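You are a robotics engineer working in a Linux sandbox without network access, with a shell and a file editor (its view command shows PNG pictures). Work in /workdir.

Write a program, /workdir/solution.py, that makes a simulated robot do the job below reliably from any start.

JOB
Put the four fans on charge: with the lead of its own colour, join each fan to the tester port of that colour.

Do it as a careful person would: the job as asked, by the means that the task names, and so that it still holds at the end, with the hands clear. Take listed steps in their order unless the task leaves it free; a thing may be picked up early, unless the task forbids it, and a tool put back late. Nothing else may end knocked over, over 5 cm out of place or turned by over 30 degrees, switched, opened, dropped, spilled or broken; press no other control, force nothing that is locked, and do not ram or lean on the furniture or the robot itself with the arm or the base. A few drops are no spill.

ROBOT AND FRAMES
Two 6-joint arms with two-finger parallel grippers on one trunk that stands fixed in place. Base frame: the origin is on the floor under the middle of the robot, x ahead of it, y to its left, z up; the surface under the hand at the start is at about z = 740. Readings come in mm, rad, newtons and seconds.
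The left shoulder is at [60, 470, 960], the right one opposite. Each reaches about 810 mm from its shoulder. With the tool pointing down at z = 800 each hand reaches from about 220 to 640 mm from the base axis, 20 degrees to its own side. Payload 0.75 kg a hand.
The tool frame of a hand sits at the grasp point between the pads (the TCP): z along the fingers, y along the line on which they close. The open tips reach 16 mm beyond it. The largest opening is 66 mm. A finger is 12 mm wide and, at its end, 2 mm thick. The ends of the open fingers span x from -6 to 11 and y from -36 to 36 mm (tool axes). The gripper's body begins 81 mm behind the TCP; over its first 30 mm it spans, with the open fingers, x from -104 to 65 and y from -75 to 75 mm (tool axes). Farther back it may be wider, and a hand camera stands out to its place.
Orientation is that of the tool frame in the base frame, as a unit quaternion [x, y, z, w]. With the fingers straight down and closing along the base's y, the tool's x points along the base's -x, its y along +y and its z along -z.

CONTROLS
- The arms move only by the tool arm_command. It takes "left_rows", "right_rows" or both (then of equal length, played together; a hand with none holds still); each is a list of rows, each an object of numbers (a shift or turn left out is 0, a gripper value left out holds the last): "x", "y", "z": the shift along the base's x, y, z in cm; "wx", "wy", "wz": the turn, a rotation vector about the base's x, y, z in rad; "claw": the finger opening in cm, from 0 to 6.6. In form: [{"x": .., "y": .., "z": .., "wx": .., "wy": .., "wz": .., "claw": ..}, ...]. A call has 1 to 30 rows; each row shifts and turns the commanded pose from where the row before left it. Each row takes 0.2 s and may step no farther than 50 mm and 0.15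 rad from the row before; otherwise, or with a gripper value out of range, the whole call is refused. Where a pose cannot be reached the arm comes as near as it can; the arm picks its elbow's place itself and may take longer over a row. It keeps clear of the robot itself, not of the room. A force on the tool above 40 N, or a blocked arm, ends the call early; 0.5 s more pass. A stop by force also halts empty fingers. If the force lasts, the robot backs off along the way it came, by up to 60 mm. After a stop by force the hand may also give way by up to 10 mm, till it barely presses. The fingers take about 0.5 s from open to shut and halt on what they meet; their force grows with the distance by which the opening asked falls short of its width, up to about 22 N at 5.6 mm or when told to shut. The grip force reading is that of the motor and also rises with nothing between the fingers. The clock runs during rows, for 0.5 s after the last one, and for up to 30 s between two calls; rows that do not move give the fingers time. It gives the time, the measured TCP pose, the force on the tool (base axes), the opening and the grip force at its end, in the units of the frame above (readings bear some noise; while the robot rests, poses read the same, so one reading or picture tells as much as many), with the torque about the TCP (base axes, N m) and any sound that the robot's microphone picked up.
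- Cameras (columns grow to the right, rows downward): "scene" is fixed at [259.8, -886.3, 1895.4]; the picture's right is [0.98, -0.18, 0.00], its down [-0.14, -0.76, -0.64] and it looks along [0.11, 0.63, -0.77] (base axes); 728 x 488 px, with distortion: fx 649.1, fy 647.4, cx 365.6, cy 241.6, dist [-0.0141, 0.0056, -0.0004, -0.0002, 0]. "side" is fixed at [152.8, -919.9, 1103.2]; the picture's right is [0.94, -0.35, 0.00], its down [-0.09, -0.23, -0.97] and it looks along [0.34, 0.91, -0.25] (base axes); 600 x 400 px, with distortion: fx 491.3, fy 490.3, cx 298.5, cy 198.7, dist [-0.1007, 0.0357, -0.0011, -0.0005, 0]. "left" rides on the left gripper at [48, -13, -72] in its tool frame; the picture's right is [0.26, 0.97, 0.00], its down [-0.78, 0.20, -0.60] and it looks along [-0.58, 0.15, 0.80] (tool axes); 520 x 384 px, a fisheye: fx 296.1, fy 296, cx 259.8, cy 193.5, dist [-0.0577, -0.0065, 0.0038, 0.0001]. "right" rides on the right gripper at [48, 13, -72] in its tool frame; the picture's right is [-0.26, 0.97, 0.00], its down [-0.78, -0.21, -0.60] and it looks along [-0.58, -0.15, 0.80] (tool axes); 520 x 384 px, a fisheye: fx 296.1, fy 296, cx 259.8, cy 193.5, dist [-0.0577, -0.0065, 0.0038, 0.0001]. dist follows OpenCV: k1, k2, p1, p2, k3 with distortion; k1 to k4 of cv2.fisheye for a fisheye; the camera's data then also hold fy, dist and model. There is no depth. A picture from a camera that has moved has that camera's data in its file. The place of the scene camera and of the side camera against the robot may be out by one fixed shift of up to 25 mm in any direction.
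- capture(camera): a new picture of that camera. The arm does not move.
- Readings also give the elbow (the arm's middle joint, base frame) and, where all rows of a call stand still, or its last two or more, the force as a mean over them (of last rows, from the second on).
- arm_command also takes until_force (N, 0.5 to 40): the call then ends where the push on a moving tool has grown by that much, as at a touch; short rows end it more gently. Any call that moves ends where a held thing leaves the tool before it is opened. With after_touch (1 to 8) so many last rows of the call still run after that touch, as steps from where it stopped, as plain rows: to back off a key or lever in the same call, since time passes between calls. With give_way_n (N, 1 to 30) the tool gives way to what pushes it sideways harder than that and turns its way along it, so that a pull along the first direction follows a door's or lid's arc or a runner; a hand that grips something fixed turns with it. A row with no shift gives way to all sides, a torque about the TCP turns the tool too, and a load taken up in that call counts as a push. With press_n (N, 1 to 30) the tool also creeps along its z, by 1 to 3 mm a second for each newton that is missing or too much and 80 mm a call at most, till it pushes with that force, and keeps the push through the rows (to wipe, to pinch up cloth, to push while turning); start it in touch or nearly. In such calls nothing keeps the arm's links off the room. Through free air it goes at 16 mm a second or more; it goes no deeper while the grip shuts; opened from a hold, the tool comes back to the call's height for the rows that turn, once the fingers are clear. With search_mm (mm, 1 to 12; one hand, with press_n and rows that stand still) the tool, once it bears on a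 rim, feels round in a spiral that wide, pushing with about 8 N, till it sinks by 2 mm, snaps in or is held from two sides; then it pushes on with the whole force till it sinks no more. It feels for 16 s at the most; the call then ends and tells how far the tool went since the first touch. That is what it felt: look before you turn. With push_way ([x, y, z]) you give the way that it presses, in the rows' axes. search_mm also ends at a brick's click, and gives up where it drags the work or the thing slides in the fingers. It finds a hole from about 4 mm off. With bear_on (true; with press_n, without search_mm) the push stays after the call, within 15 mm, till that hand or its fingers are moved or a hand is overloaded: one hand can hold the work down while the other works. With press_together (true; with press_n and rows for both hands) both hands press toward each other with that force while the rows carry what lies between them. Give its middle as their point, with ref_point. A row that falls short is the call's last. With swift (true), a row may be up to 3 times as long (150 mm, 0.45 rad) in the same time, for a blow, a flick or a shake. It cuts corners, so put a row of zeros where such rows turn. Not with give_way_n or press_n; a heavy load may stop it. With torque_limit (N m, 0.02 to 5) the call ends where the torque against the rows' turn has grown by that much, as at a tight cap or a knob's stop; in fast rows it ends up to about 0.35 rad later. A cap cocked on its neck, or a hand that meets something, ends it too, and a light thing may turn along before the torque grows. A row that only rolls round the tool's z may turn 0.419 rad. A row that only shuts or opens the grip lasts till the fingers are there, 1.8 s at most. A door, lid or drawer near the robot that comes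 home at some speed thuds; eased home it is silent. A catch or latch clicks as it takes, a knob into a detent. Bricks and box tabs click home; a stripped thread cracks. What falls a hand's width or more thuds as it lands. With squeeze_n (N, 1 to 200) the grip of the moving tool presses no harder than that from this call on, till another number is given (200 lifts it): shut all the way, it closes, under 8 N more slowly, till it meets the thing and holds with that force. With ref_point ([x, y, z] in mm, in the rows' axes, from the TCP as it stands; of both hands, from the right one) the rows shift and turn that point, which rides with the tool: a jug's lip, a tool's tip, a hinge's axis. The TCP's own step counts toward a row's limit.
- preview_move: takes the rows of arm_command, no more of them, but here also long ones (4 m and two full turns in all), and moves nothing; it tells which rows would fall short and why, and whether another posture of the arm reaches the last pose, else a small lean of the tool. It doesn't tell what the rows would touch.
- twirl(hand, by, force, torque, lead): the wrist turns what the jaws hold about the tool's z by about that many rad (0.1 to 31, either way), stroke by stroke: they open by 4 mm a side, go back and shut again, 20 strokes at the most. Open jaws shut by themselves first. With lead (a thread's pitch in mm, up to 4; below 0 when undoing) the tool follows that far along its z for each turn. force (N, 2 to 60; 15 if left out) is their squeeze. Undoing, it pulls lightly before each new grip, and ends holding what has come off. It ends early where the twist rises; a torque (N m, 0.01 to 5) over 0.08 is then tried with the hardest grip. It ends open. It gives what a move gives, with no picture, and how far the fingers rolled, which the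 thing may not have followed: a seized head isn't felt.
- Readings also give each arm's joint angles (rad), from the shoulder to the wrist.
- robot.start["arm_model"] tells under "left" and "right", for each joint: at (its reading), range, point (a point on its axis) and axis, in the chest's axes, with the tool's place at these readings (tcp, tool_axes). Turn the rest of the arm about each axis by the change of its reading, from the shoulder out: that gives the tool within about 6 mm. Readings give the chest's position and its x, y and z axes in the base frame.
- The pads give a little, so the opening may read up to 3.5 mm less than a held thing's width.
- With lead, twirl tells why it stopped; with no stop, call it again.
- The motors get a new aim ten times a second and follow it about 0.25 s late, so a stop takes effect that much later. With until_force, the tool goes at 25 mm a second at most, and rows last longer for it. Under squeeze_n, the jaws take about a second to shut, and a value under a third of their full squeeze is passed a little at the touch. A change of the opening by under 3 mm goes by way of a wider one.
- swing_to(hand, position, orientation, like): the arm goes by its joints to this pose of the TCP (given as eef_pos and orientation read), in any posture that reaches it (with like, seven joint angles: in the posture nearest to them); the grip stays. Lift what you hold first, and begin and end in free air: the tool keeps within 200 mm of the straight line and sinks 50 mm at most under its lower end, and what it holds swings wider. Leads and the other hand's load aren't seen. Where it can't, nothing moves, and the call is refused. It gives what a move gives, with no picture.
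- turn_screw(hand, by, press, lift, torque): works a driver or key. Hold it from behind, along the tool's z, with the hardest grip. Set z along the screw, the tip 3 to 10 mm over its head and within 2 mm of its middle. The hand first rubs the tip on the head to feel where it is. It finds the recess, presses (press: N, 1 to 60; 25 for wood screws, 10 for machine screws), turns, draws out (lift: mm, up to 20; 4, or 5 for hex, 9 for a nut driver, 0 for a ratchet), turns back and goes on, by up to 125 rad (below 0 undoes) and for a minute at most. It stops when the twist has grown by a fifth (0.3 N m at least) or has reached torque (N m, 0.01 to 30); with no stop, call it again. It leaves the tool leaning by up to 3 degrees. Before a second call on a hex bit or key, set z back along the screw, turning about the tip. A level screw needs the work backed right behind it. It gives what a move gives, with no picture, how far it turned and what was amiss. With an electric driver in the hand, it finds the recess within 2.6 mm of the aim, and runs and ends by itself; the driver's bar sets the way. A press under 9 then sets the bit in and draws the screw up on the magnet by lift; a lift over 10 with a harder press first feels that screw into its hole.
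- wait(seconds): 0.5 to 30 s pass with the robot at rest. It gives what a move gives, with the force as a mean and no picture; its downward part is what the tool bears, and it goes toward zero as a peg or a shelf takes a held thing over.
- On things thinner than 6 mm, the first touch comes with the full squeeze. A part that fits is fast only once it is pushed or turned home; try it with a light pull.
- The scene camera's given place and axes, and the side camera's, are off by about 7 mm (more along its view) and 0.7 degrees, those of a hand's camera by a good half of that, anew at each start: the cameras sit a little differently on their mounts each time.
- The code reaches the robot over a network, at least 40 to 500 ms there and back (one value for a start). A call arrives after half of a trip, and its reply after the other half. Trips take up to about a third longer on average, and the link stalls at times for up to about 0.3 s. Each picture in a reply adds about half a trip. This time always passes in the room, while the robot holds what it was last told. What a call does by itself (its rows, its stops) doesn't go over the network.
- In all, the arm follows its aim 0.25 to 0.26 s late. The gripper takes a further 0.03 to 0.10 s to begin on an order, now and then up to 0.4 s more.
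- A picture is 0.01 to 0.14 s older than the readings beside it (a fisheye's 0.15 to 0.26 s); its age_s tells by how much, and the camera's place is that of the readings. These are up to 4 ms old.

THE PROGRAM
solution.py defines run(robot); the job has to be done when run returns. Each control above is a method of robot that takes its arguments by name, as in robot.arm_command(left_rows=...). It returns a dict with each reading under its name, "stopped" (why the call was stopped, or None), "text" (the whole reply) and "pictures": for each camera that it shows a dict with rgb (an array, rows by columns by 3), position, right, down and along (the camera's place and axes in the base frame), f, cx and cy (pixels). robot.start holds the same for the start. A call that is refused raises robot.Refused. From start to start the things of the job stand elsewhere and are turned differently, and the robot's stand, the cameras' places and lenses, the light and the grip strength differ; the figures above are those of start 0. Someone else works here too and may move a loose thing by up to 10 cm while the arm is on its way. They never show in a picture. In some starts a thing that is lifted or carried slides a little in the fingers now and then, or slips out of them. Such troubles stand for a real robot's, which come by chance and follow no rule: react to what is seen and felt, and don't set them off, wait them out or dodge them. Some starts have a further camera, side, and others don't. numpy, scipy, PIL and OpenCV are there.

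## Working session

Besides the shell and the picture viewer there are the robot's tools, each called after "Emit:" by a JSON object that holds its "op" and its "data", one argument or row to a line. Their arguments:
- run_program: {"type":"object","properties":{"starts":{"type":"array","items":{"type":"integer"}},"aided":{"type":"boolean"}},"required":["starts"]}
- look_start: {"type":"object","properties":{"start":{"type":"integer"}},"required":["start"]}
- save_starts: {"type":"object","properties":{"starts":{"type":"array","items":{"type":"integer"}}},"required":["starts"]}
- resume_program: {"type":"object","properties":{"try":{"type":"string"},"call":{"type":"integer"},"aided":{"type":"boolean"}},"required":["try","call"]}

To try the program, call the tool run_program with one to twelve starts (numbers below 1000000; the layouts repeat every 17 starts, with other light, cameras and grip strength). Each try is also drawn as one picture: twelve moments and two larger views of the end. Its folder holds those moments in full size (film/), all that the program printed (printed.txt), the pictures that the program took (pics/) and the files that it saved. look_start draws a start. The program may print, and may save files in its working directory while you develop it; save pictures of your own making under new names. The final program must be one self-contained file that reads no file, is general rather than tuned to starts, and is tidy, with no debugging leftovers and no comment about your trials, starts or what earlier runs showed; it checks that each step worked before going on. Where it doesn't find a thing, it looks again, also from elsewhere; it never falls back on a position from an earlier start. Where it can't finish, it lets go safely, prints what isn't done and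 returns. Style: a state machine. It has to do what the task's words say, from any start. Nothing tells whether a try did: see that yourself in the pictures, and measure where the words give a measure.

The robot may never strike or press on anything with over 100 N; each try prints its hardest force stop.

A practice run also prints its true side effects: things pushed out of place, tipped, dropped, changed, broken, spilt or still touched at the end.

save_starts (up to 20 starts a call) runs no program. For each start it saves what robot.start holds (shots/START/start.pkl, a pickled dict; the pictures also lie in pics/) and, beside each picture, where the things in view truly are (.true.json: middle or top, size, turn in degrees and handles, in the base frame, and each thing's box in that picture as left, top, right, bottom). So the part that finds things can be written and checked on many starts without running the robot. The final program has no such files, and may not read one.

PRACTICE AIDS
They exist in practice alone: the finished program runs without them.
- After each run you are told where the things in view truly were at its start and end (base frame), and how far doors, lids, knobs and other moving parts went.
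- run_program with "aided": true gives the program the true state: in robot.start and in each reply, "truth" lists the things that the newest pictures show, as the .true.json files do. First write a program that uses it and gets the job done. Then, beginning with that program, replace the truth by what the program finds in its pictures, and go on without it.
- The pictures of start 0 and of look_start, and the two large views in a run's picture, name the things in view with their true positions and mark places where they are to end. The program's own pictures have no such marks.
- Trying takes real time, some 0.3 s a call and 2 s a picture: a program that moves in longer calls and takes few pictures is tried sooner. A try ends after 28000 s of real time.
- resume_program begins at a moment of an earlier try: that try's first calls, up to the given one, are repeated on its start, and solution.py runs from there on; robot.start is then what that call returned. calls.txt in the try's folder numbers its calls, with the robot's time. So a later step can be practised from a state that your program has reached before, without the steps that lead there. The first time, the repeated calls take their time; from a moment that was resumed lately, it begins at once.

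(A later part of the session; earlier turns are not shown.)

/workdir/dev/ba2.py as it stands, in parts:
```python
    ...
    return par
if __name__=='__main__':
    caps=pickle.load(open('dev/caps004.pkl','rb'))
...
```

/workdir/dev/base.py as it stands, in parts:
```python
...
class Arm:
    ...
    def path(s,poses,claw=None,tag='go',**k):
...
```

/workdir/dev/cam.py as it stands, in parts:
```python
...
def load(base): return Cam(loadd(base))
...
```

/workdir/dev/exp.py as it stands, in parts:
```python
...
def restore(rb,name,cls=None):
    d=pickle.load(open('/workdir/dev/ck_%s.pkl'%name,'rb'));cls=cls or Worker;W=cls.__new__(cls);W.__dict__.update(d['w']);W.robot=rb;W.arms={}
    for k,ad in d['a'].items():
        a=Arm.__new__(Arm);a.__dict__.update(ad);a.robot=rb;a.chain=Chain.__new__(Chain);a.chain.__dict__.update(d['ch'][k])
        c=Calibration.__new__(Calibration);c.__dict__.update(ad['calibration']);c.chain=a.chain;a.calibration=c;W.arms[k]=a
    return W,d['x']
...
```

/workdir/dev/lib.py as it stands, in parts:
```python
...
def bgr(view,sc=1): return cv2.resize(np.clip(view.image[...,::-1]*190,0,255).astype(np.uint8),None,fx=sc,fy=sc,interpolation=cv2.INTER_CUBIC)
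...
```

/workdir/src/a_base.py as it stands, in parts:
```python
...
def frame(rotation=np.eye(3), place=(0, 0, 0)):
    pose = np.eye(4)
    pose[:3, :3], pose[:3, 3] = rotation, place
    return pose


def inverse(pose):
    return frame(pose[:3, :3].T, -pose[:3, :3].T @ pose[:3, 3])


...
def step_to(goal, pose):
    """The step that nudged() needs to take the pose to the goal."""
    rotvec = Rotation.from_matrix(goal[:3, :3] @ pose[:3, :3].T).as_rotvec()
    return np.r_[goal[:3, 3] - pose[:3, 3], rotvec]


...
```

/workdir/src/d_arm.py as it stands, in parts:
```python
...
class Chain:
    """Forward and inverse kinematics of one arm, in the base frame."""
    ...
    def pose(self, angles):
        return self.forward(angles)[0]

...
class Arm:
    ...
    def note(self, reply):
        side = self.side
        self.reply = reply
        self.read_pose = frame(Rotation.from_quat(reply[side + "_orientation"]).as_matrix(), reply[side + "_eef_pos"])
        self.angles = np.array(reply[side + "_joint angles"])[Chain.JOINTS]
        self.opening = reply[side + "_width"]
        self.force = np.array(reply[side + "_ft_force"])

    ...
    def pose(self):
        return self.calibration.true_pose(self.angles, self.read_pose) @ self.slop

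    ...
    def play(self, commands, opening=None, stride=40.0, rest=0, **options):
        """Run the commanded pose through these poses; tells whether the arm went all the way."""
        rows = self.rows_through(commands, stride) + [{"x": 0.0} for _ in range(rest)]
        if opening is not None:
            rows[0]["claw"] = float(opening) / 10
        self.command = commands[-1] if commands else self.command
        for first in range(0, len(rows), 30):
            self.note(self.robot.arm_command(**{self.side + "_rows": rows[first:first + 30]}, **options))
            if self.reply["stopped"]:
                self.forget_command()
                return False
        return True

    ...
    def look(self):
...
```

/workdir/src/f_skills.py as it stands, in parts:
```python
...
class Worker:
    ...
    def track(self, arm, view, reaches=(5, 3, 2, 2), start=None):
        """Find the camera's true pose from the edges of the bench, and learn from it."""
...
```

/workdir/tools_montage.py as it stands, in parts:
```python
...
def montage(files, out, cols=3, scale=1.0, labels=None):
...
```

View /workdir/v/m.png

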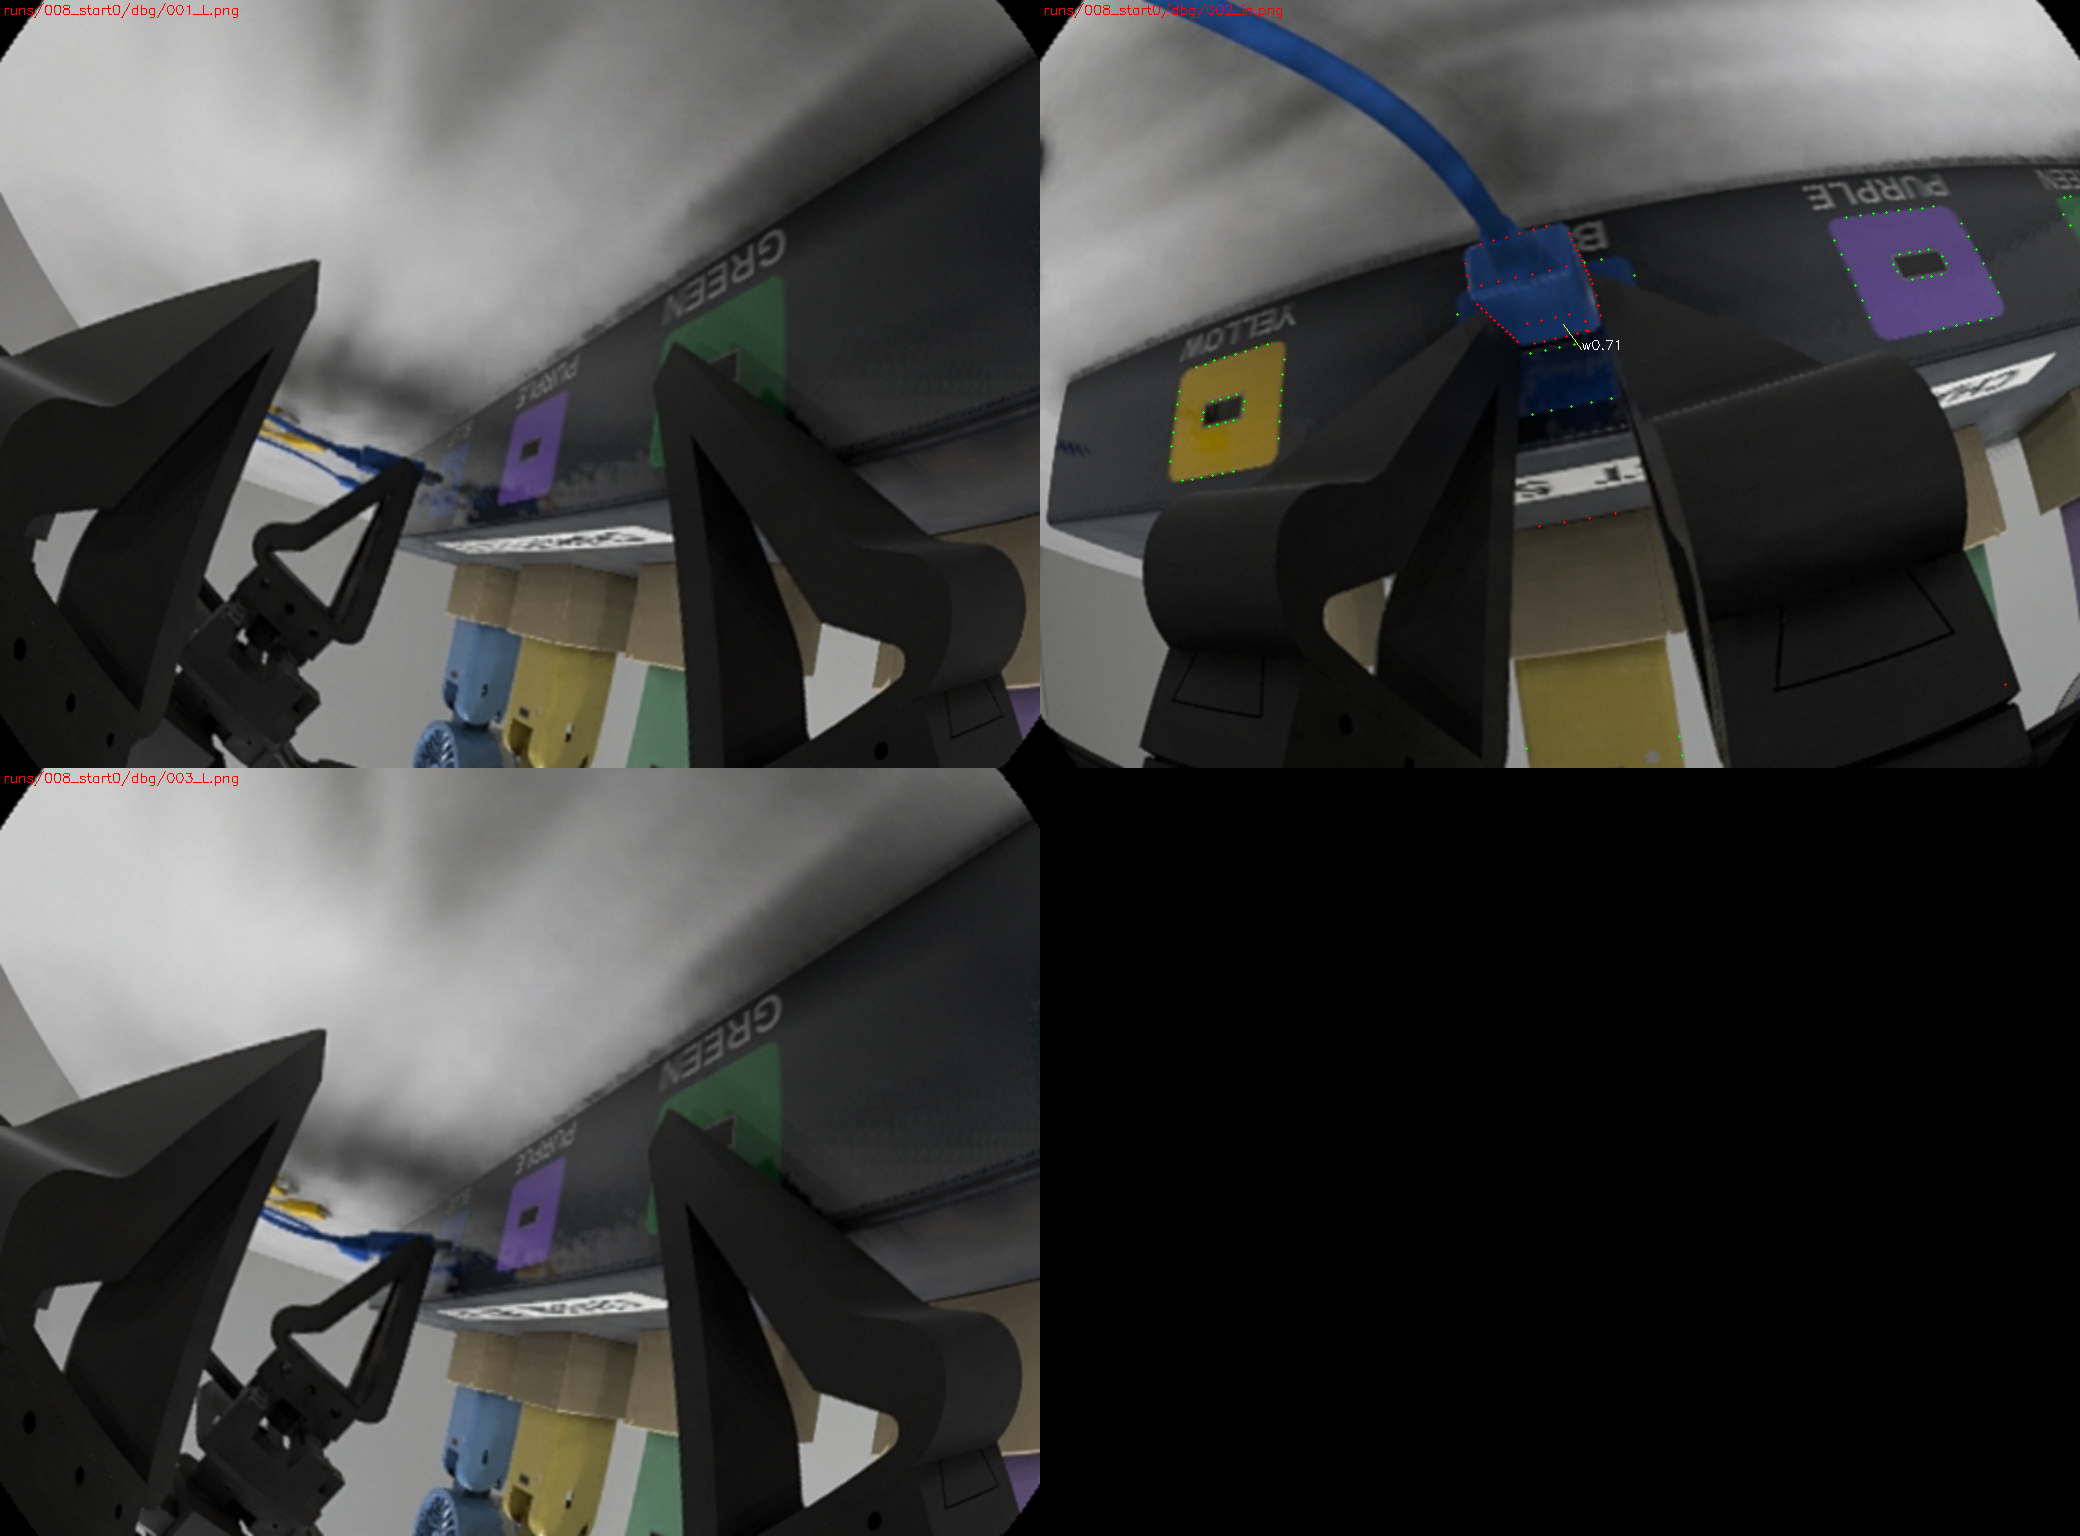

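```bash
cd /workdir && cat > dev/t5.py <<'E'
from exp import *
class RP:
    def __init__(s,LG): s.LG=LG;s.start=LG[0][2];s.log=[0]
    def capture(s,camera): return s.cur
def replay(run,ck,side,calib=True):
    LG=pickle.load(open(f'runs/{run}/log.pkl','rb'));rb=RP(LG);W,_=restore(rb,ck);A=W.arms[side];out=[]
    for i,(n,k,r) in enumerate(LG):
        if n in('arm_command',):A.note(r)
        if n=='capture' and k['camera']==side:
            rb.cur=r;A.slop=np.eye(4);v=A.look();v.tool=A.pose
            try: v.ok=W.track(A,v)
            except Exception as e: v.ok=False
            v.truth=r.get('truth');v.i=i;v.tool=A.pose;v.mount=A.mount;v.opening=A.opening;out.append(v)
    return out
if __name__=='__main__':
    V=replay('007_start0','a','right')
    ims=[]
    for v in (V[0],V[1],V[3],V[6]):
        im=bgr(v,6)[80*6:200*6,200*6:310*6];ims.append(im)
        c=(v.image@np.array(CHROMA['blue']));ims.append(cv2.resize(cv2.cvtColor(np.clip(c*400,0,255).astype(np.uint8),cv2.COLOR_GRAY2BGR),None,fx=6,fy=6,interpolation=cv2.INTER_NEAREST)[80*6:200*6,200*6:310*6])
    montage([ims[i] for i in (0,2,4,1,3,5)],'v/m.png',3,1)
    v=V[0];print((v.image[125,225:245]*100).round().T);print((v.image[125,262:282]*100).round().T)
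E
python3 dev/t5.py
```

```text
[[45. 44. 43. 42. 42. 40. 40. 37. 30. 22. 20. 18. 19. 18. 19. 18. 19. 19. 17. 18.]
 [45. 45. 43. 43. 43. 42. 42. 41. 37. 33. 32. 31. 33. 33. 33. 33. 33. 33. 32. 33.]
 [47. 45. 43. 42. 43. 43. 46. 50. 51. 53. 56. 57. 59. 59. 59. 58. 59. 59. 59. 59.]]
[[19. 18. 19. 19. 19. 18. 19. 19. 20. 19. 24. 32. 39. 46. 52. 56. 58. 57. 57. 58.]
 [33. 33. 33. 34. 35. 33. 33. 33. 33. 32. 35. 41. 45. 49. 53. 56. 58. 57. 58. 59.]
 [61. 60. 60. 61. 61. 60. 59. 60. 59. 57. 57. 58. 56. 54. 54. 55. 57. 57. 57. 58.]]
```

View /workdir/v/m.png

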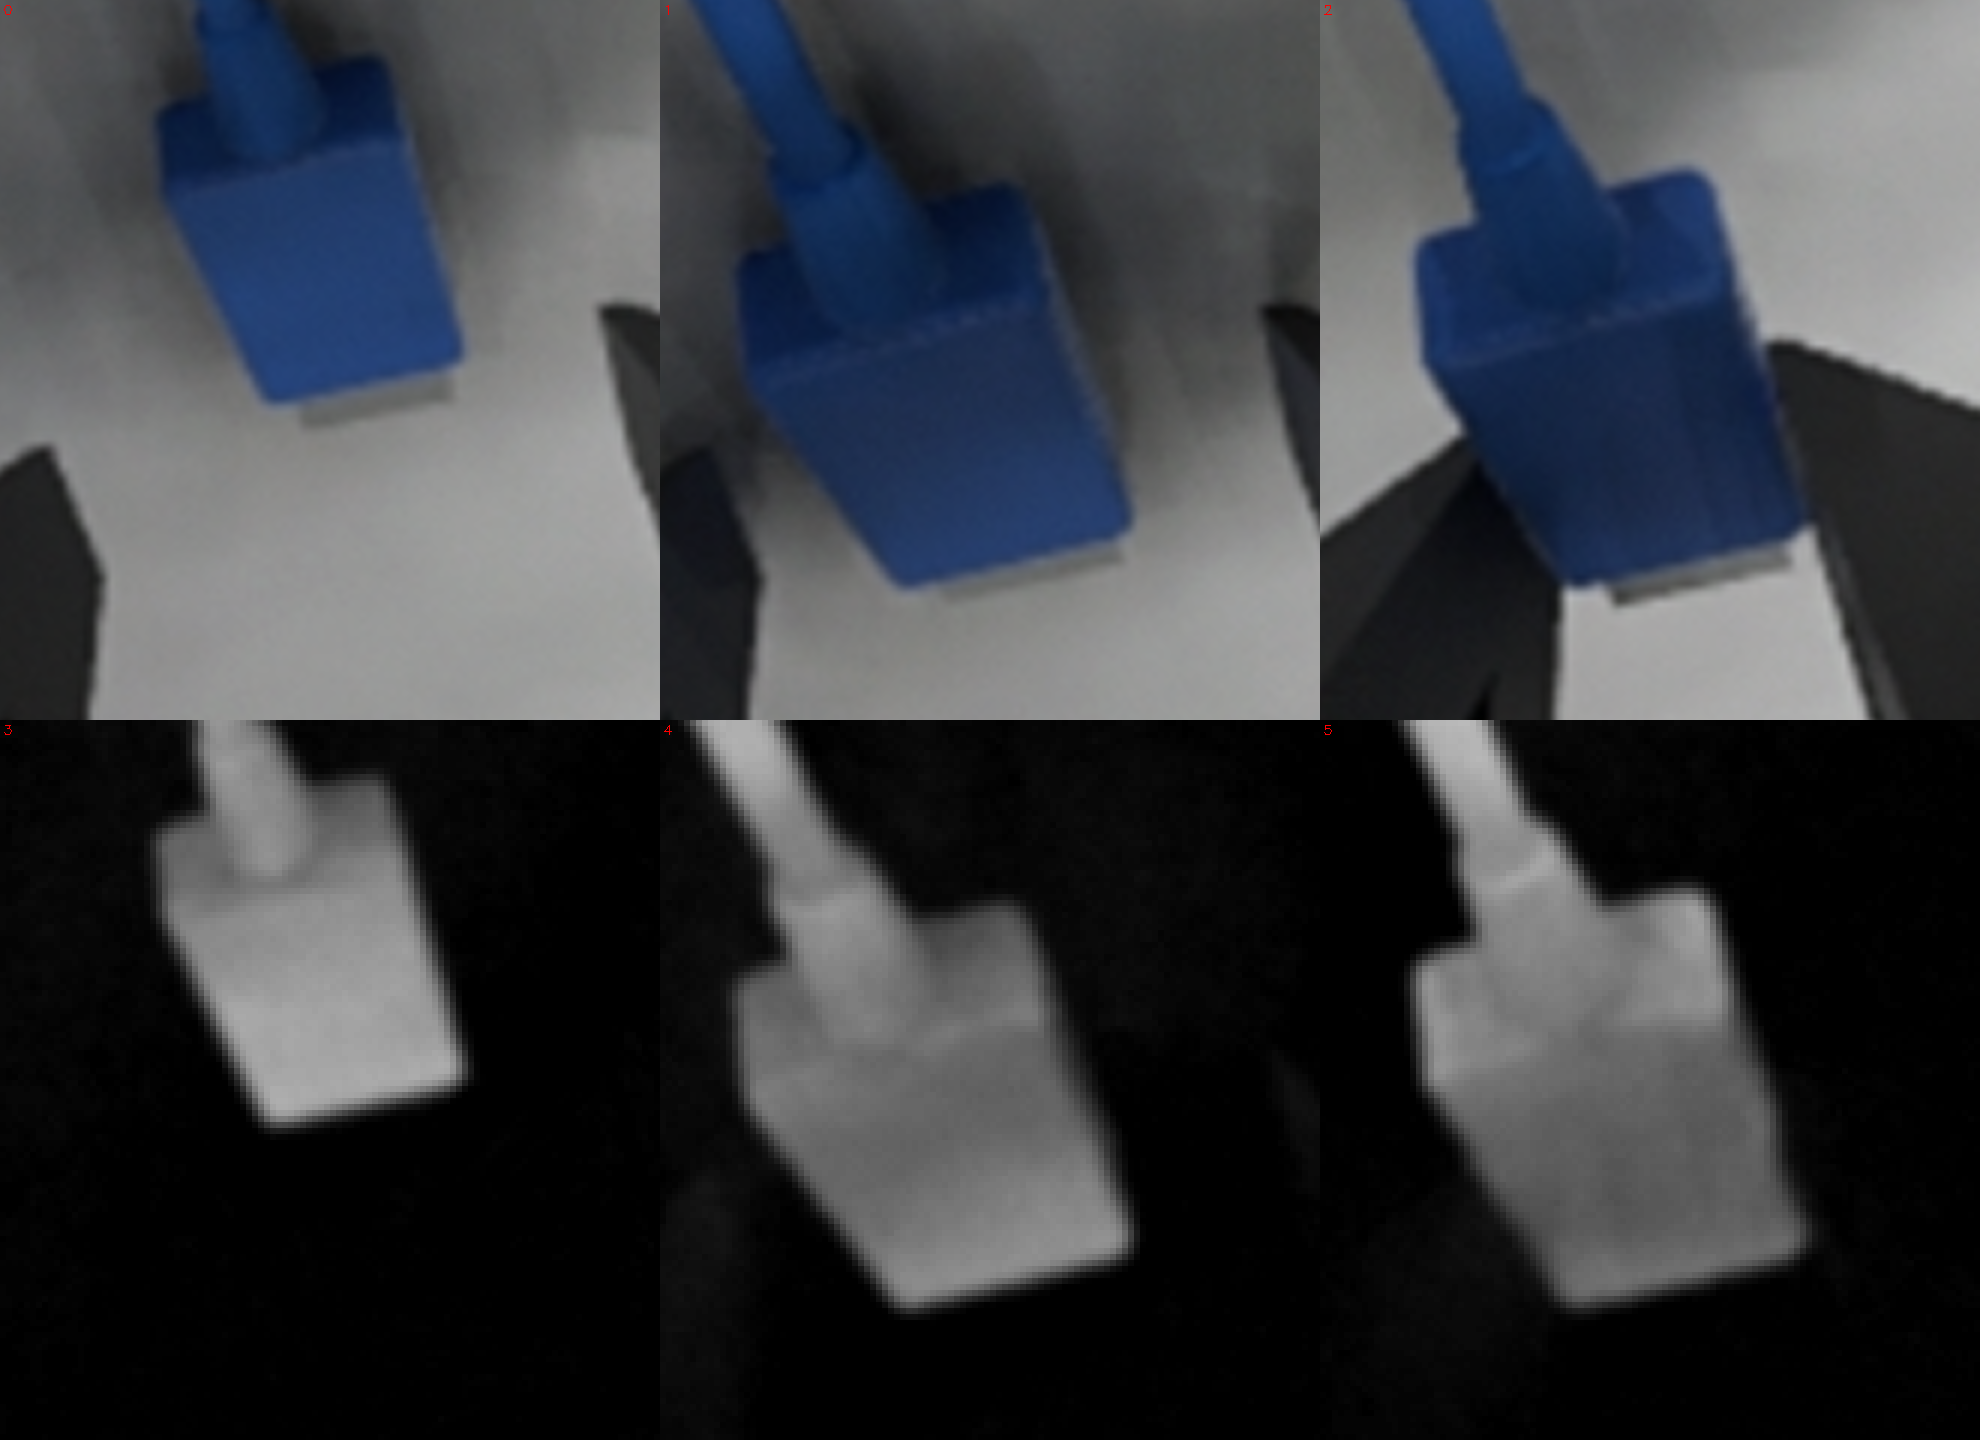

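```bash
cd /workdir && cat dev/base.py | head -60; cat > dev/t6.py <<'E'
from exp import *
import matplotlib;matplotlib.use('Agg');import matplotlib.pyplot as plt
E
python3 -c "import matplotlib" ; python3 - <<'E'
import sys;sys.path.insert(0,'/workdir/dev')
from exp import *
LG=pickle.load(open('/workdir/runs/004_start0/log.pkl','rb'))
e=[e for e in LG if e.get('tag')=='j0'][0];print(e.keys())
ch=Chain(LG[0]['r'],'left');np.set_printoptions(precision=1)
last=None
for e in LG:
    if str(e.get('tag','')).startswith('j') and e['tag'] in('j0','j1','j2'):
        r=e['r'];q=np.array(r['left_joint angles'])[Chain.JOINTS];T=frame(Rotation.from_quat(r['left_orientation']).as_matrix(),r['left_eef_pos'])
        qe=ch.inverse(T,q);qc=ch.inverse(frame(e['R'],e['p']),q) if 'R' in e else None
        if qc is None:print(e.keys());break
        if last is None: last=qc
        print(e['tag'],((qc-last)*1e3),((q-last)*1e3),((qc-q)*1e3),((qe-q)*1e3))
E
```

```text
import numpy as np, time, os, sys, pickle
from scipy.spatial.transform import Rotation as Rot
np.set_printoptions(precision=2,suppress=True,linewidth=200)
def toolR(pitch,yaw=0):
    R0=np.array([[-1,0,0],[0,1,0],[0,0,-1.]])
    return Rot.from_euler('z',yaw,degrees=True).as_matrix()@Rot.from_euler('y',-pitch,degrees=True).as_matrix()@R0
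LOG=[]
def dump(): pickle.dump(LOG,open('log.pkl','wb'))
class Arm:
    def __init__(s,robot,h):
        s.robot=robot;s.h=h;s.r=robot.start
        s.p=np.array(robot.start[h+'_eef_pos']);s.R=Rot.from_quat(robot.start[h+'_orientation']).as_matrix()
        m=robot.start['arm_model'][h];s.m=m;idx=[0,1,3,4,5,6];s.idx=idx
        s.q0=np.array(m['at'])[idx];s.pt=np.array(m['point'])[idx]+[0,0,960];s.ax=np.array(m['axis'])[idx];s.ax/=np.linalg.norm(s.ax,axis=1)[:,None]
        s.t0=np.array(m['tcp'])+[0,0,960];s.R0=np.array(m['tool_axes']).T
    def q(s): return np.array(s.r[s.h+'_joint angles'])[s.idx]
    def fk(s,q):
        R=np.eye(3);t=np.zeros(3);A=[];P=[]
        for i in range(6):
            A.append(R@s.ax[i]);P.append(R@s.pt[i]+t)
            Ri=Rot.from_rotvec(s.ax[i]*(q[i]-s.q0[i])).as_matrix()
            t=t+R@(s.pt[i]-Ri@s.pt[i]);R=R@Ri
        p=R@s.t0+t;A=np.array(A);P=np.array(P)
        return p,R@s.R0,np.vstack([np.cross(A,p-P).T,A.T])
    def meas(s): return np.array(s.r[s.h+'_eef_pos']),Rot.from_quat(s.r[s.h+'_orientation']).as_matrix()
    def path(s,poses,claw=None,tag='go',**k):
        rows=[];p,R=s.p,s.R
        for P,Q in poses:
            d=np.array(P)-p; w=Rot.from_matrix(Q@R.T).as_rotvec()
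            row=dict(zip(['x','y','z','wx','wy','wz'],map(float,list(d/10)+list(w))))
            if claw is not None: row['claw']=claw
            rows.append(row);p,R=np.array(P,float),Q
        r=s.robot.arm_command(**{s.h+'_rows':rows},**k);s.r=r
        s.p=p;s.R=R
        pm,Rm=s.meas()
        print(tag,s.h,s.p,'err',pm-s.p,Rot.from_matrix(Rm@R.T).as_rotvec(degrees=True),'F',r[s.h+'_ft_force'],'w',r[s.h+'_width'],r['stopped'],'t',r['clock'])
        LOG.append(dict(kind=tag,h=s.h,p=s.p,R=s.R,r=r))
        return r
    def go(s,p,R,claw=None,step=30,hold=0,**k):
        d=np.array(p)-s.p; w=Rot.from_matrix(R@s.R.T).as_rotvec()
        n=int(max(1,np.ceil(np.linalg.norm(d)/step),np.ceil(np.linalg.norm(w)/0.12)))
        ps=[(s.p+d*i/n,Rot.from_rotvec(w*i/n).as_matrix()@s.R) for i in list(range(1,n+1))+[n]*hold]
        return s.path(ps,claw,**k)
    def dither(s,amp,n=8,ratio=0.8,rep=1):
        J=s.fk(s.q())[2];ps=[]
        for i in range(n):
            d=J@(np.array(amp)*ratio**i*(-1)**i)
            ps+=[(s.p+d[:3],Rot.from_rotvec(d[3:]).as_matrix()@s.R)]*rep
        return s.path(ps+[(s.p,s.R)],tag='dither')
    def cap(s,tag='',cam=None):
        r=s.robot.capture(camera=cam or s.h)
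        LOG.append(dict(kind='cap',tag=tag,h=s.h,cam=cam or s.h,p=s.p,R=s.R,r=s.r,pic=r['pictures'][cam or s.h],truth=r.get('truth')))
        return r['pictures'][cam or s.h]Traceback (most recent call last):
  File "<string>", line 1, in <module>
    import matplotlib
ModuleNotFoundError: No module named 'matplotlib'
Traceback (most recent call last):
  File "<stdin>", line 4, in <module>
IndexError: list index out of range
```

```bash
cd /workdir && python3 - <<'E'
import sys;sys.path.insert(0,'/workdir/dev')
from exp import *
LG=pickle.load(open('/workdir/runs/004_start0/log.pkl','rb'))
ch=Chain(LG[0]['r'],'left');np.set_printoptions(precision=1)
last=None
for e in LG:
    if e.get('kind') in('j0','j1','j2'):
        r=e['r'];q=np.array(r['left_joint angles'])[Chain.JOINTS];T=frame(Rotation.from_quat(r['left_orientation']).as_matrix(),r['left_eef_pos'])
        qe=ch.inverse(T,q);qc=ch.inverse(frame(e['R'],e['p']),q)
        if last is None: last=qc
        print(e['kind'],((qc-last)*1e3)[:3],((qe-last)*1e3),((qc-qe)*1e3),((qe-q)*1e3)[:3])
E
```

```text
j0 [0. 0. 0.] [ -0.4 -17.8  20.8 -17.9   1.    9.4] [  0.4  17.8 -20.8  17.9  -1.   -9.4] [-0.3  0.2 -2.8]
j0 [ 4.  0. -0.] [  2.4 -18.1  21.3 -18.7   0.1  11.1] [  1.6  18.1 -21.3  18.7  -0.1 -11.1] [ 1.4 -0.1 -0.3]
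j0 [ 7.9  0.  -0.1] [  5.3 -18.   18.9 -13.3  -0.3   6.5] [  2.6  18.1 -19.   13.4   0.3  -6.6] [ 0.3 -0.  -0.7]
j0 [11.9  0.1 -0.1] [ 12.4 -17.   17.2 -18.7   0.9  13.5] [ -0.5  17.  -17.3  18.7  -0.9 -13.7] [ 0.4 -1.  -1.4]
j0 [15.8  0.1 -0.2] [ 15.9 -16.2  16.9 -26.6   2.1  21.5] [ -0.   16.2 -17.1  26.6  -2.1 -21.7] [ 0.9 -0.2 -1.7]
j0 [11.9  0.1 -0.2] [ 15.6 -16.3  16.8 -29.6  -2.7  21.3] [ -3.7  16.4 -16.9  29.7   2.7 -21.4] [ 0.6 -0.3 -1.8]
j0 [ 7.9  0.1 -0.2] [  9.5 -16.9  19.  -22.5  -6.9  19.3] [ -1.6  17.  -19.2  22.6   6.8 -19.5] [-0.5 -1.   0.4]
j0 [ 3.9  0.1 -0.2] [  5.6 -15.2  16.9 -21.6  -6.1  18.5] [ -1.7  15.3 -17.2  21.7   6.1 -18.7] [ 0.6  0.8 -2.7]
j0 [-0.1  0.1 -0.3] [  3.  -16.4  18.4 -23.4  -8.4  16.3] [ -3.1  16.5 -18.7  23.5   8.4 -16.5] [ 0.  -0.4 -1.2]
j0 [-4.1  0.1 -0.3] [ -3.6 -16.5  18.4 -19.8 -10.3  11.4] [ -0.4  16.6 -18.7  20.   10.3 -11.6] [-1.6 -0.5 -1.2]
j0 [-8.1  0.2 -0.3] [ -7.2 -15.4  17.1 -17.3  -7.   10.7] [ -0.8  15.5 -17.4  17.5   7.  -11. ] [-0.2  0.6 -2.5]
j0 [-12.1   0.2  -0.4] [-12.2 -14.4  18.6 -20.9  -8.5  12.4] [  0.1  14.6 -18.9  21.1   8.6 -12.7] [ 0.9  0.6 -1. ]
j0 [-16.    0.2  -0.4] [-13.8 -13.5  19.7 -21.9  -5.2  15.5] [ -2.3  13.7 -20.1  22.2   5.3 -15.8] [ 0.3 -0.5  1.1]
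j0 [-20.    0.2  -0.4] [-20.1 -12.7  18.5 -21.3  -4.8  10.5] [  0.1  12.9 -19.   21.6   4.9 -10.8] [-0.1  0.3 -0. ]
j0 [-24.    0.2  -0.4] [-23.  -12.   18.2 -20.2  -4.5   8.8] [ -1.   12.2 -18.6  20.5   4.6  -9.1] [ 0.  -1.  -0.4]
j0 [-20.    0.2  -0.4] [-23.  -12.   18.2 -20.2  -4.5   8.8] [  3.   12.2 -18.7  20.5   4.6  -9.1] [ 0.  -1.  -0.4]
j0 [-16.1   0.2  -0.5] [-17.4 -11.8  17.6 -16.   -4.1   8.2] [  1.3  12.  -18.1  16.3   4.1  -8.6] [ 0.6 -0.8 -1. ]
j0 [-12.1   0.2  -0.5] [-12.4 -11.1  16.6 -23.1  -2.9  12.6] [  0.3  11.4 -17.1  23.4   3.  -13. ] [ 0.7 -0.1 -2. ]
j0 [-8.1  0.3 -0.5] [ -9.5 -12.   18.3 -25.8  -5.7  17. ] [  1.4  12.2 -18.9  26.1   5.7 -17.5] [-0.5 -1.  -0.3]
j0 [-4.2  0.3 -0.6] [ -5.1 -11.6  17.5 -24.4  -4.2  15.2] [  0.9  11.8 -18.1  24.7   4.2 -15.7] [ 0.9 -0.6 -1.1]
j0 [-0.2  0.3 -0.6] [ -1.5 -11.2  16.4 -19.1  -2.4  13.3] [  1.3  11.5 -17.   19.4   2.4 -13.9] [ 0.6 -0.2 -2.2]
j0 [ 3.8  0.3 -0.7] [  4.8 -11.1  17.4 -20.   -4.1  17.1] [ -1.1  11.4 -18.1  20.3   4.1 -17.7] [-0.1 -0.1 -1.2]
j0 [ 7.7  0.3 -0.7] [  7.8 -11.9  17.2 -23.2  -3.3  20.2] [ -0.   12.2 -17.9  23.5   3.3 -20.8] [ 0.8 -0.9  0.6]
j1 [-4.   6.  -0.1] [  2.2 -10.3  17.5 -24.9  -3.1  25.1] [ -6.1  16.3 -17.6  24.9   3.2 -25.1] [ 1.2  0.6 -1.1]
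j1 [-4.  12.1 -0.2] [  0.7  -9.   17.6 -21.9  -1.8  21. ] [ -4.7  21.1 -17.9  22.1   1.9 -21.2] [ 0.8  1.  -1. ]
j1 [-4.  18.2 -0.5] [  0.5  -1.   19.  -24.9  -4.4  25.1] [ -4.4  19.2 -19.5  25.2   4.6 -25.5] [ 0.5 -0.  -0.6]
j1 [-4.  24.2 -0.7] [ -0.5   3.4  16.9 -21.8  -3.4  21.6] [ -3.4  20.9 -17.5  22.2   3.7 -22.2] [-0.5  0.4 -2.7]
j1 [-4.  30.3 -0.9] [ -2.1   8.6  19.4 -25.8  -7.8  19. ] [ -1.9  21.7 -20.3  26.3   8.2 -19.7] [-0.  -1.4 -0.2]
j1 [-4.  24.3 -0.7] [ -2.1  10.5  18.5 -20.8  -6.2  18.6] [ -1.9  13.8 -19.3  21.3   6.5 -19.2] [-0.   0.5 -1. ]
j1 [-4.  18.3 -0.7] [ -1.8  10.4  18.6 -20.   -4.9  15.6] [ -2.1   7.9 -19.3  20.4   5.2 -16.1] [ 0.2  0.4 -1. ]
j1 [-4.  12.4 -0.8] [ -1.8  10.6  16.7 -28.   -2.3  25.6] [ -2.2   1.8 -17.4  28.3   2.5 -26.1] [ 0.3  0.6 -1.9]
j1 [-4.   6.5 -0.9] [  0.2   9.3  18.  -20.1  -0.9  20. ] [ -4.1  -2.8 -18.9  20.4   1.1 -20.5] [ 0.2 -0.7 -0.6]
j1 [-4.   0.7 -1. ] [ -0.2   8.7  19.1 -26.3  -4.1  20. ] [ -3.7  -8.  -20.1  26.6   4.3 -20.5] [-0.2 -1.4  0.5]
j1 [-4.  -5.1 -1.3] [  0.4   9.3  16.6 -19.   -1.4  14.8] [ -4.4 -14.3 -17.9  19.5   1.6 -15.3] [ 0.4 -0.8 -2. ]
j1 [ -3.9 -10.8  -1.6] [ -0.5   8.   18.3 -20.5  -4.7  14.4] [ -3.5 -18.8 -19.9  21.    4.9 -15. ] [-0.5 -2.   1.7]
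j1 [ -3.9 -16.5  -2. ] [  0.1   7.2  15.2 -16.   -2.   10.9] [ -4.  -23.7 -17.2  16.7   2.2 -11.6] [ 0.1  1.2 -1.4]
j1 [ -3.9 -22.1  -2.5] [ -0.5  -0.8  15.1 -22.9  -1.8  18.2] [ -3.5 -21.3 -17.6  23.7   2.  -19.1] [-0.5  0.2 -1.5]
j1 [ -3.9 -27.8  -2.9] [ -1.1  -6.2  14.7 -17.7  -2.7  13.6] [ -2.8 -21.6 -17.5  18.7   3.  -14.6] [-1.1 -0.2 -1.9]
j1 [ -3.9 -22.1  -2.5] [ -1.8  -6.6  14.1 -20.6  -3.2  17.4] [ -2.1 -15.5 -16.6  21.4   3.4 -18.3] [ 0.2 -0.6 -2.5]
j1 [ -3.9 -16.3  -2.3] [ -1.   -6.2  14.  -24.6  -1.8  21.4] [ -3.  -10.1 -16.3  25.4   2.  -22.3] [ 1.1  1.8 -2.6]
j1 [ -3.9 -10.5  -2.1] [ -1.6  -6.8  14.4 -17.6  -3.7  15.1] [ -2.3  -3.7 -16.5  18.3   4.  -16. ] [ 0.4  1.2 -2.2]
j1 [-3.9 -4.6 -2. ] [ -1.4  -6.6  14.3 -25.4  -3.1  24.3] [ -2.6   2.  -16.3  26.1   3.3 -25.2] [ 0.7  1.4 -2.3]
j1 [-3.9  1.4 -2. ] [ -2.4  -7.2  14.9 -24.6  -7.   15.3] [ -1.5   8.6 -16.9  25.4   7.3 -16.3] [-0.4  0.7 -1.7]
j1 [-3.9  7.4 -2.1] [ -2.   -6.6  14.5 -23.9  -5.5  19. ] [ -2.   13.9 -16.6  24.7   5.9 -20. ] [ 0.   1.4 -2.1]
j1 [-3.9 13.4 -2.2] [ -1.5  -0.2  14.1 -16.6  -5.   14.6] [ -2.4  13.7 -16.3  17.5   5.4 -15.7] [ 0.5  0.7 -2.5]
j1 [-3.9 19.5 -2.3] [ -2.5   4.3  13.6 -18.4  -6.8  14.9] [ -1.4  15.1 -15.9  19.4   7.2 -16.2] [-0.5  0.3 -3. ]
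j2 [-4.  -0.1  6.1] [ -2.9   4.1  17.8 -21.9  -6.2  20.8] [ -1.1  -4.2 -11.7  21.9   6.2 -20.8] [ 1.1  0.1 -1.8]
j2 [-4.  -0.2 12.2] [ -2.6   4.5  19.3 -25.8  -4.2  24.5] [ -1.4  -4.6  -7.1  25.9   4.3 -24.5] [-0.6  0.4 -2.3]
j2 [-4.  -0.2 18.2] [ -2.5   3.3  31.4 -32.4  -7.8  24.4] [ -1.4  -3.5 -13.2  32.4   7.8 -24.4] [ 1.5 -0.8  0.8]
j2 [-4.  -0.3 24.2] [ -3.4   3.4  36.4 -23.3 -10.8  15.8] [ -0.6  -3.6 -12.1  23.3  10.8 -15.8] [ 0.6 -0.6  0.8]
j2 [-4.  -0.3 30.3] [ -2.5   3.3  39.6 -21.5  -8.7  15.4] [ -1.5  -3.6  -9.3  21.5   8.8 -15.3] [ 1.5 -0.7  1. ]
j2 [-4.  -0.2 24.2] [ -3.4   2.6  41.2 -26.1  -8.9  19. ] [ -0.6  -2.9 -17.   26.1   9.  -18.9] [ 0.6 -0.4 -1.4]
j2 [-4.  -0.1 18.1] [ -1.5   3.6  40.8 -23.   -3.9  18.8] [ -2.5  -3.7 -22.7  23.    4.  -18.7] [ 0.5  0.6 -1.8]
j2 [-4.   0.1 11.9] [ -1.9   3.5  34.  -12.5  -3.8  13.1] [ -2.   -3.3 -22.1  12.4   3.8 -13. ] [ 0.1  0.4 -1.6]
j2 [-4.   0.4  5.7] [ -1.9   2.2  33.1 -27.2  -6.3  22.1] [ -2.   -1.8 -27.4  27.1   6.3 -22. ] [ 0.1 -0.8 -0.5]
j2 [-3.9  0.6 -0.5] [ -0.9   2.8  20.5 -22.2  -4.6  14.5] [ -3.   -2.2 -21.   22.1   4.6 -14.2] [ 1.1 -0.2 -1.1]
j2 [-3.9  0.8 -6.6] [ -1.7   2.7  12.9 -14.3  -4.2   8.4] [ -2.3  -1.9 -19.5  14.2   4.2  -8.2] [ 0.3 -0.3 -1.7]
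j2 [ -3.9   1.  -12.8] [ -0.2   3.2   7.6 -17.3  -3.7  15.2] [ -3.8  -2.2 -20.4  17.2   3.7 -14.9] [1.9 0.2 0. ]
j2 [ -3.9   1.2 -19. ] [ -1.6   2.7   1.1 -11.3  -5.3   6.8] [ -2.3  -1.5 -20.   11.2   5.2  -6.5] [ 0.4 -0.4 -1.5]
j2 [ -3.9   1.4 -25.1] [ -1.2   1.7   0.3 -24.7  -5.2  22.9] [ -2.7  -0.4 -25.4  24.5   5.2 -22.5] [ 0.8 -1.3 -0.3]
j2 [ -3.9   1.6 -31.3] [ -0.9   2.6  -6.5 -19.7  -1.4  17.8] [ -3.   -1.1 -24.9  19.5   1.3 -17.4] [ 1.1 -0.4 -0. ]
j2 [ -3.9   1.4 -25.2] [ -1.6   2.1  -9.6 -21.8  -2.9  18.3] [ -2.4  -0.7 -15.6  21.6   2.8 -17.9] [-1.5 -0.9 -1.2]
j2 [ -3.9   1.3 -19.1] [ -1.4   2.4  -1.1 -32.   -5.1  28.9] [ -2.6  -1.  -18.   31.8   5.  -28.5] [-1.3 -0.7 -1.7]
j2 [ -3.9   1.3 -13. ] [ -1.5   2.    1.  -30.7  -7.5  26.8] [ -2.4  -0.7 -14.   30.4   7.4 -26.4] [ 0.5 -1.   0.4]
j2 [-3.9  1.2 -7. ] [ -1.4   1.9   3.6 -20.2  -5.6  17.7] [ -2.5  -0.7 -10.6  20.    5.5 -17.3] [ 0.6 -1.1 -2. ]
j2 [-4.   1.2 -1. ] [ -1.3   1.4  14.1 -27.9  -7.3  26.2] [ -2.6  -0.3 -15.   27.7   7.2 -25.8] [ 0.7 -1.6 -0.5]
j2 [-4.   1.1  5.1] [ -1.4   1.6  23.4 -34.4  -7.8  30.6] [ -2.5  -0.5 -18.3  34.1   7.7 -30.2] [ 0.6  0.6 -0.2]
j2 [-4.   1.1 11.2] [ -0.8   1.3  23.6 -19.7  -5.5  15.2] [ -3.1  -0.2 -12.4  19.4   5.4 -14.8] [1.2 0.2 0. ]
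j2 [-4.   1.  17.2] [ -0.9   1.6  31.9 -28.2  -5.4  25.4] [ -3.   -0.6 -14.7  27.9   5.4 -25. ] [ 1.1  0.6 -1.7]
```

```bash
cd /workdir && python3 - <<'E'
import sys;sys.path.insert(0,'/workdir/dev')
from exp import *
LG=pickle.load(open('/workdir/runs/004_start0/log.pkl','rb'))
ch=Chain(LG[0]['r'],'left');np.set_printoptions(precision=1)
for e in LG:
    if e.get('kind') in('j1','j5'):
        r=e['r'];q=np.array(r['left_joint angles'])[Chain.JOINTS];T=frame(Rotation.from_quat(r['left_orientation']).as_matrix(),r['left_eef_pos'])
        st=step_to(T,ch.pose(q))
        print(e['kind'],r['left_eef_pos'],(q*1e3).astype(int),r['left_elbow'],st[:3],st[3:]*1e3,r['left_ft_force'])
E
```

```text
j1 [407.1, 125.4, 801.9] [ 1004   564  1868 -1173   630  1958] [175.2, 291.7, 1182.7] [-0.1 -0.7  0.1] [-1.2 -1.2 -0. ] [0.6, -1.2, 0.7]
j1 [407.3, 126.5, 801.1] [ 1004   565  1868 -1173   630  1958] [171.5, 295.3, 1182.0] [-0.2 -0.  -0.2] [1.7 0.1 0.4] [-0.2, -0.9, 1.3]
j1 [406.5, 127.5, 797.0] [ 1004   574  1869 -1173   630  1960] [174.6, 290.2, 1180.4] [ 0.  -0.6  0.2] [-1.  -0.8 -1.7] [-0.2, -0.5, 1.0]
j1 [406.7, 128.1, 795.3] [ 1004   578  1869 -1175   630  1960] [176.2, 288.9, 1177.6] [ 0.4 -0.4  0.3] [-1.3  0.7  1.2] [-0.3, -0.6, 2.0]
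j1 [406.3, 129.2, 792.2] [ 1002   585  1869 -1176   627  1957] [174.6, 288.9, 1174.9] [ 0.  -0.4  0.6] [-0.8  0.  -2.1] [-0.6, 1.5, 1.4]
j1 [406.0, 129.7, 791.3] [ 1002   585  1869 -1171   628  1955] [174.6, 288.9, 1174.9] [ 0.1 -0.3 -0. ] [-0.6  0.2 -0.5] [-0.6, 0.8, 1.7]
j1 [405.9, 129.9, 791.3] [ 1002   585  1869 -1169   628  1951] [174.6, 288.9, 1174.9] [ 0.2 -0.2  0.1] [ 0.1 -0.9 -0.2] [-1.4, 2.0, 0.9]
j1 [407.1, 129.4, 792.4] [ 1002   585  1868 -1180   630  1963] [174.6, 288.9, 1174.9] [ 0.1 -0.3  0.1] [0.2 0.1 1. ] [0.9, -1.3, 0.0]
j1 [405.7, 129.6, 792.2] [ 1004   585  1868 -1171   634  1957] [174.0, 285.8, 1177.9] [-0.1 -0.5  0.3] [-1.5  0.6 -1. ] [0.1, 2.5, -1.8]
j1 [406.0, 129.1, 792.5] [ 1004   585  1868 -1175   632  1957] [174.0, 285.8, 1177.9] [ 0.  -0.5  0.4] [-1.3  0.1 -3.1] [1.5, -1.8, -0.7]
j1 [405.8, 129.0, 792.5] [ 1004   585  1868 -1171   632  1953] [174.0, 285.8, 1177.9] [ 0.1 -0.8  0.7] [-1.3 -0.2 -0.5] [-0.3, -0.4, -1.8]
j1 [405.8, 129.0, 792.6] [ 1004   585  1866 -1169   632  1951] [174.0, 285.8, 1177.9] [-0.1 -0.2  0.4] [-1.4  0.5 -3.1] [0.2, 0.1, -1.8]
j1 [406.1, 128.4, 793.6] [ 1004   581  1866 -1166   632  1946] [174.7, 288.3, 1179.6] [ 0.1 -0.4 -0.2] [-0.9  0.3  0.3] [0.8, 1.2, -3.1]
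j1 [407.6, 127.2, 797.9] [ 1004   574  1866 -1173   630  1955] [173.9, 289.8, 1180.5] [0.5 0.1 0.3] [ 0.9 -1.1  1. ] [0.6, -2.6, -2.4]
j1 [407.9, 126.6, 800.2] [ 1004   569  1866 -1171   630  1953] [173.8, 291.9, 1183.6] [0.5 0.1 0.4] [0.1 0.5 1.5] [0.1, -1.7, -3.0]
j1 [408.5, 126.4, 800.7] [ 1002   569  1866 -1175   630  1958] [173.8, 291.9, 1183.6] [ 0.1 -0.6  0.6] [-0.7  0.8 -0.1] [1.7, -2.3, -2.2]
j1 [408.6, 126.2, 800.9] [ 1002   567  1866 -1176   630  1958] [173.8, 291.9, 1183.6] [-0.  -0.5 -0.2] [ 0.6 -0.1  0.6] [0.0, -0.4, -0.9]
j1 [408.1, 126.4, 800.5] [ 1002   567  1866 -1169   630  1953] [173.8, 291.9, 1183.6] [ 0.  -0.6 -0.1] [-0.1  0.5 -0.9] [-0.1, 0.1, -0.9]
j1 [408.7, 126.1, 801.0] [ 1002   567  1866 -1176   630  1962] [173.8, 291.9, 1183.6] [ 0.1 -0.6 -0.1] [ 0.7 -0.1 -1.2] [1.8, -2.0, -0.4]
j1 [408.7, 125.9, 800.9] [ 1002   567  1866 -1176   627  1955] [173.8, 291.9, 1183.6] [ 0.2 -0.3 -0.1] [ 1.   0.6 -1.6] [-0.5, -0.6, 0.5]
j1 [408.6, 126.0, 800.7] [ 1002   567  1866 -1175   627  1957] [173.8, 291.9, 1183.6] [ 0.2 -0.2 -0.2] [ 1.3  0.1 -0.1] [-0.4, -0.4, 1.2]
j1 [407.4, 127.0, 797.3] [ 1002   574  1866 -1169   627  1953] [174.6, 291.2, 1180.4] [ 0.1 -0.4  0.2] [0.6 0.  0.4] [-2.4, 3.1, 1.9]
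j1 [407.5, 127.4, 795.3] [ 1002   579  1866 -1173   627  1955] [175.1, 290.0, 1178.9] [ 0.3 -0.6  0.3] [-1.2  1.4  0.8] [-0.8, 1.2, 2.4]
j5 [408.3, 127.6, 797.4] [ 1000   574  1868 -1180   627  1965] [172.7, 289.8, 1182.7] [-0.2 -0.7  0. ] [ 0.2  0.5 -1.2] [-0.1, 0.2, 0.2]
j5 [408.3, 127.6, 797.4] [ 1000   574  1868 -1180   627  1979] [172.7, 289.8, 1182.7] [-0.2 -0.7  0. ] [-1.2  0.5 -0.8] [1.1, -2.0, 0.0]
j5 [408.2, 127.8, 797.3] [ 1000   574  1868 -1180   627  1984] [172.7, 289.8, 1182.7] [-0.3 -0.5 -0.1] [-1.9  0.5  0.3] [0.5, 0.2, -0.4]
j5 [408.2, 127.8, 797.3] [ 1000   574  1868 -1180   627  1995] [172.7, 289.8, 1182.7] [-0.3 -0.5 -0.1] [-0.2  0.5  0.6] [1.0, -2.3, -0.7]
j5 [408.1, 127.9, 797.3] [ 1000   574  1868 -1180   627  2007] [172.7, 289.8, 1182.7] [-0.4 -0.4 -0.1] [ 0.4  0.4 -0.5] [0.3, 0.7, -0.4]
j5 [408.1, 127.8, 797.3] [ 1000   574  1868 -1180   627  2004] [172.7, 289.8, 1182.7] [-0.4 -0.5 -0.1] [ 1.7  0.5 -1.3] [0.4, -0.5, 0.1]
j5 [408.0, 127.8, 797.3] [ 1000   574  1868 -1178   627  1993] [172.7, 289.8, 1182.7] [-0.3 -0.6  0.1] [-0.7 -0.6  0.6] [-0.8, 1.7, 0.4]
j5 [408.1, 127.7, 797.4] [ 1000   574  1868 -1178   627  1984] [172.7, 289.8, 1182.7] [-0.2 -0.7  0.2] [-1.2 -0.6 -1.2] [-0.1, 0.6, -0.2]
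j5 [408.1, 127.6, 797.4] [ 1000   574  1868 -1178   627  1974] [172.7, 289.8, 1182.7] [-0.2 -0.8  0.2] [-1.2 -0.6  0.3] [-0.4, 0.1, -1.0]
j5 [408.1, 127.5, 797.5] [ 1000   574  1868 -1178   627  1963] [172.7, 289.8, 1182.7] [-0.2 -0.9  0.3] [-1.1 -0.6  0.7] [0.2, -0.3, 0.4]
j5 [408.1, 127.6, 797.5] [ 1000   574  1868 -1178   627  1957] [172.7, 289.8, 1182.7] [-0.2 -0.8  0.3] [ 1.5 -0.6 -0.8] [0.2, -0.6, 0.2]
j5 [408.1, 127.5, 797.5] [ 1000   574  1868 -1178   627  1951] [172.7, 289.8, 1182.7] [-0.2 -0.9  0.3] [-1.  -0.6 -0. ] [-0.5, -0.7, 0.1]
j5 [407.9, 127.2, 797.6] [ 1002   574  1868 -1178   627  1937] [172.7, 289.8, 1182.7] [ 0.3 -0.5  0.4] [-0.7 -0.6 -1. ] [0.2, 0.4, -0.6]
j5 [407.9, 127.2, 797.6] [ 1002   574  1868 -1180   627  1934] [172.7, 289.8, 1182.7] [ 0.1 -0.4  0.2] [-0.8  0.5  1.7] [0.7, -0.3, -0.8]
j5 [407.1, 127.9, 797.0] [ 1002   574  1868 -1169   627  1901] [172.7, 289.8, 1182.7] [ 0.2 -0.2  0.4] [-0.5 -1.7 -0.6] [-0.5, 1.0, 0.0]
j5 [407.8, 127.5, 797.5] [ 1002   574  1868 -1176   627  1920] [172.7, 289.8, 1182.7] [ 0.4 -0.3  0.4] [-0.5  0.2 -0.6] [0.1, 0.3, 0.2]
j5 [407.7, 127.6, 797.5] [ 1002   574  1868 -1175   627  1918] [172.7, 289.8, 1182.7] [ 0.3 -0.2  0.5] [-1.5 -0.3  0.2] [0.1, -0.4, -0.6]
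j5 [407.7, 127.6, 797.5] [ 1002   574  1868 -1175   627  1925] [172.7, 289.8, 1182.7] [ 0.3 -0.2  0.5] [-0.9 -0.3 -0.2] [0.7, -0.8, -0.1]
j5 [407.7, 127.6, 797.5] [ 1002   574  1868 -1175   627  1941] [172.7, 289.8, 1182.7] [ 0.3 -0.2  0.5] [-1.  -0.3 -1.4] [-0.3, -0.1, 0.4]
j5 [407.4, 127.9, 797.2] [ 1002   574  1868 -1169   627  1943] [172.7, 289.8, 1182.7] [ 0.5 -0.2  0.6] [ 0.3 -1.  -1.8] [-1.8, 0.9, 0.1]
j5 [408.8, 127.2, 798.2] [ 1002   574  1868 -1185   627  1970] [172.7, 289.8, 1182.7] [ 0.6 -0.2  0.5] [-0.9  0.6  2. ] [0.9, -2.3, 0.0]
j5 [408.4, 127.2, 798.2] [ 1002   574  1868 -1183   628  1979] [172.7, 289.8, 1182.7] [ 0.3 -0.4  0.6] [ 0.3 -2.  -0.1] [-0.4, -0.9, -0.9]
j5 [408.4, 127.3, 798.2] [ 1002   574  1868 -1185   628  1991] [172.7, 289.8, 1182.7] [ 0.2 -0.2  0.4] [-0.5 -0.9  2.1] [0.8, -0.8, -0.2]
```

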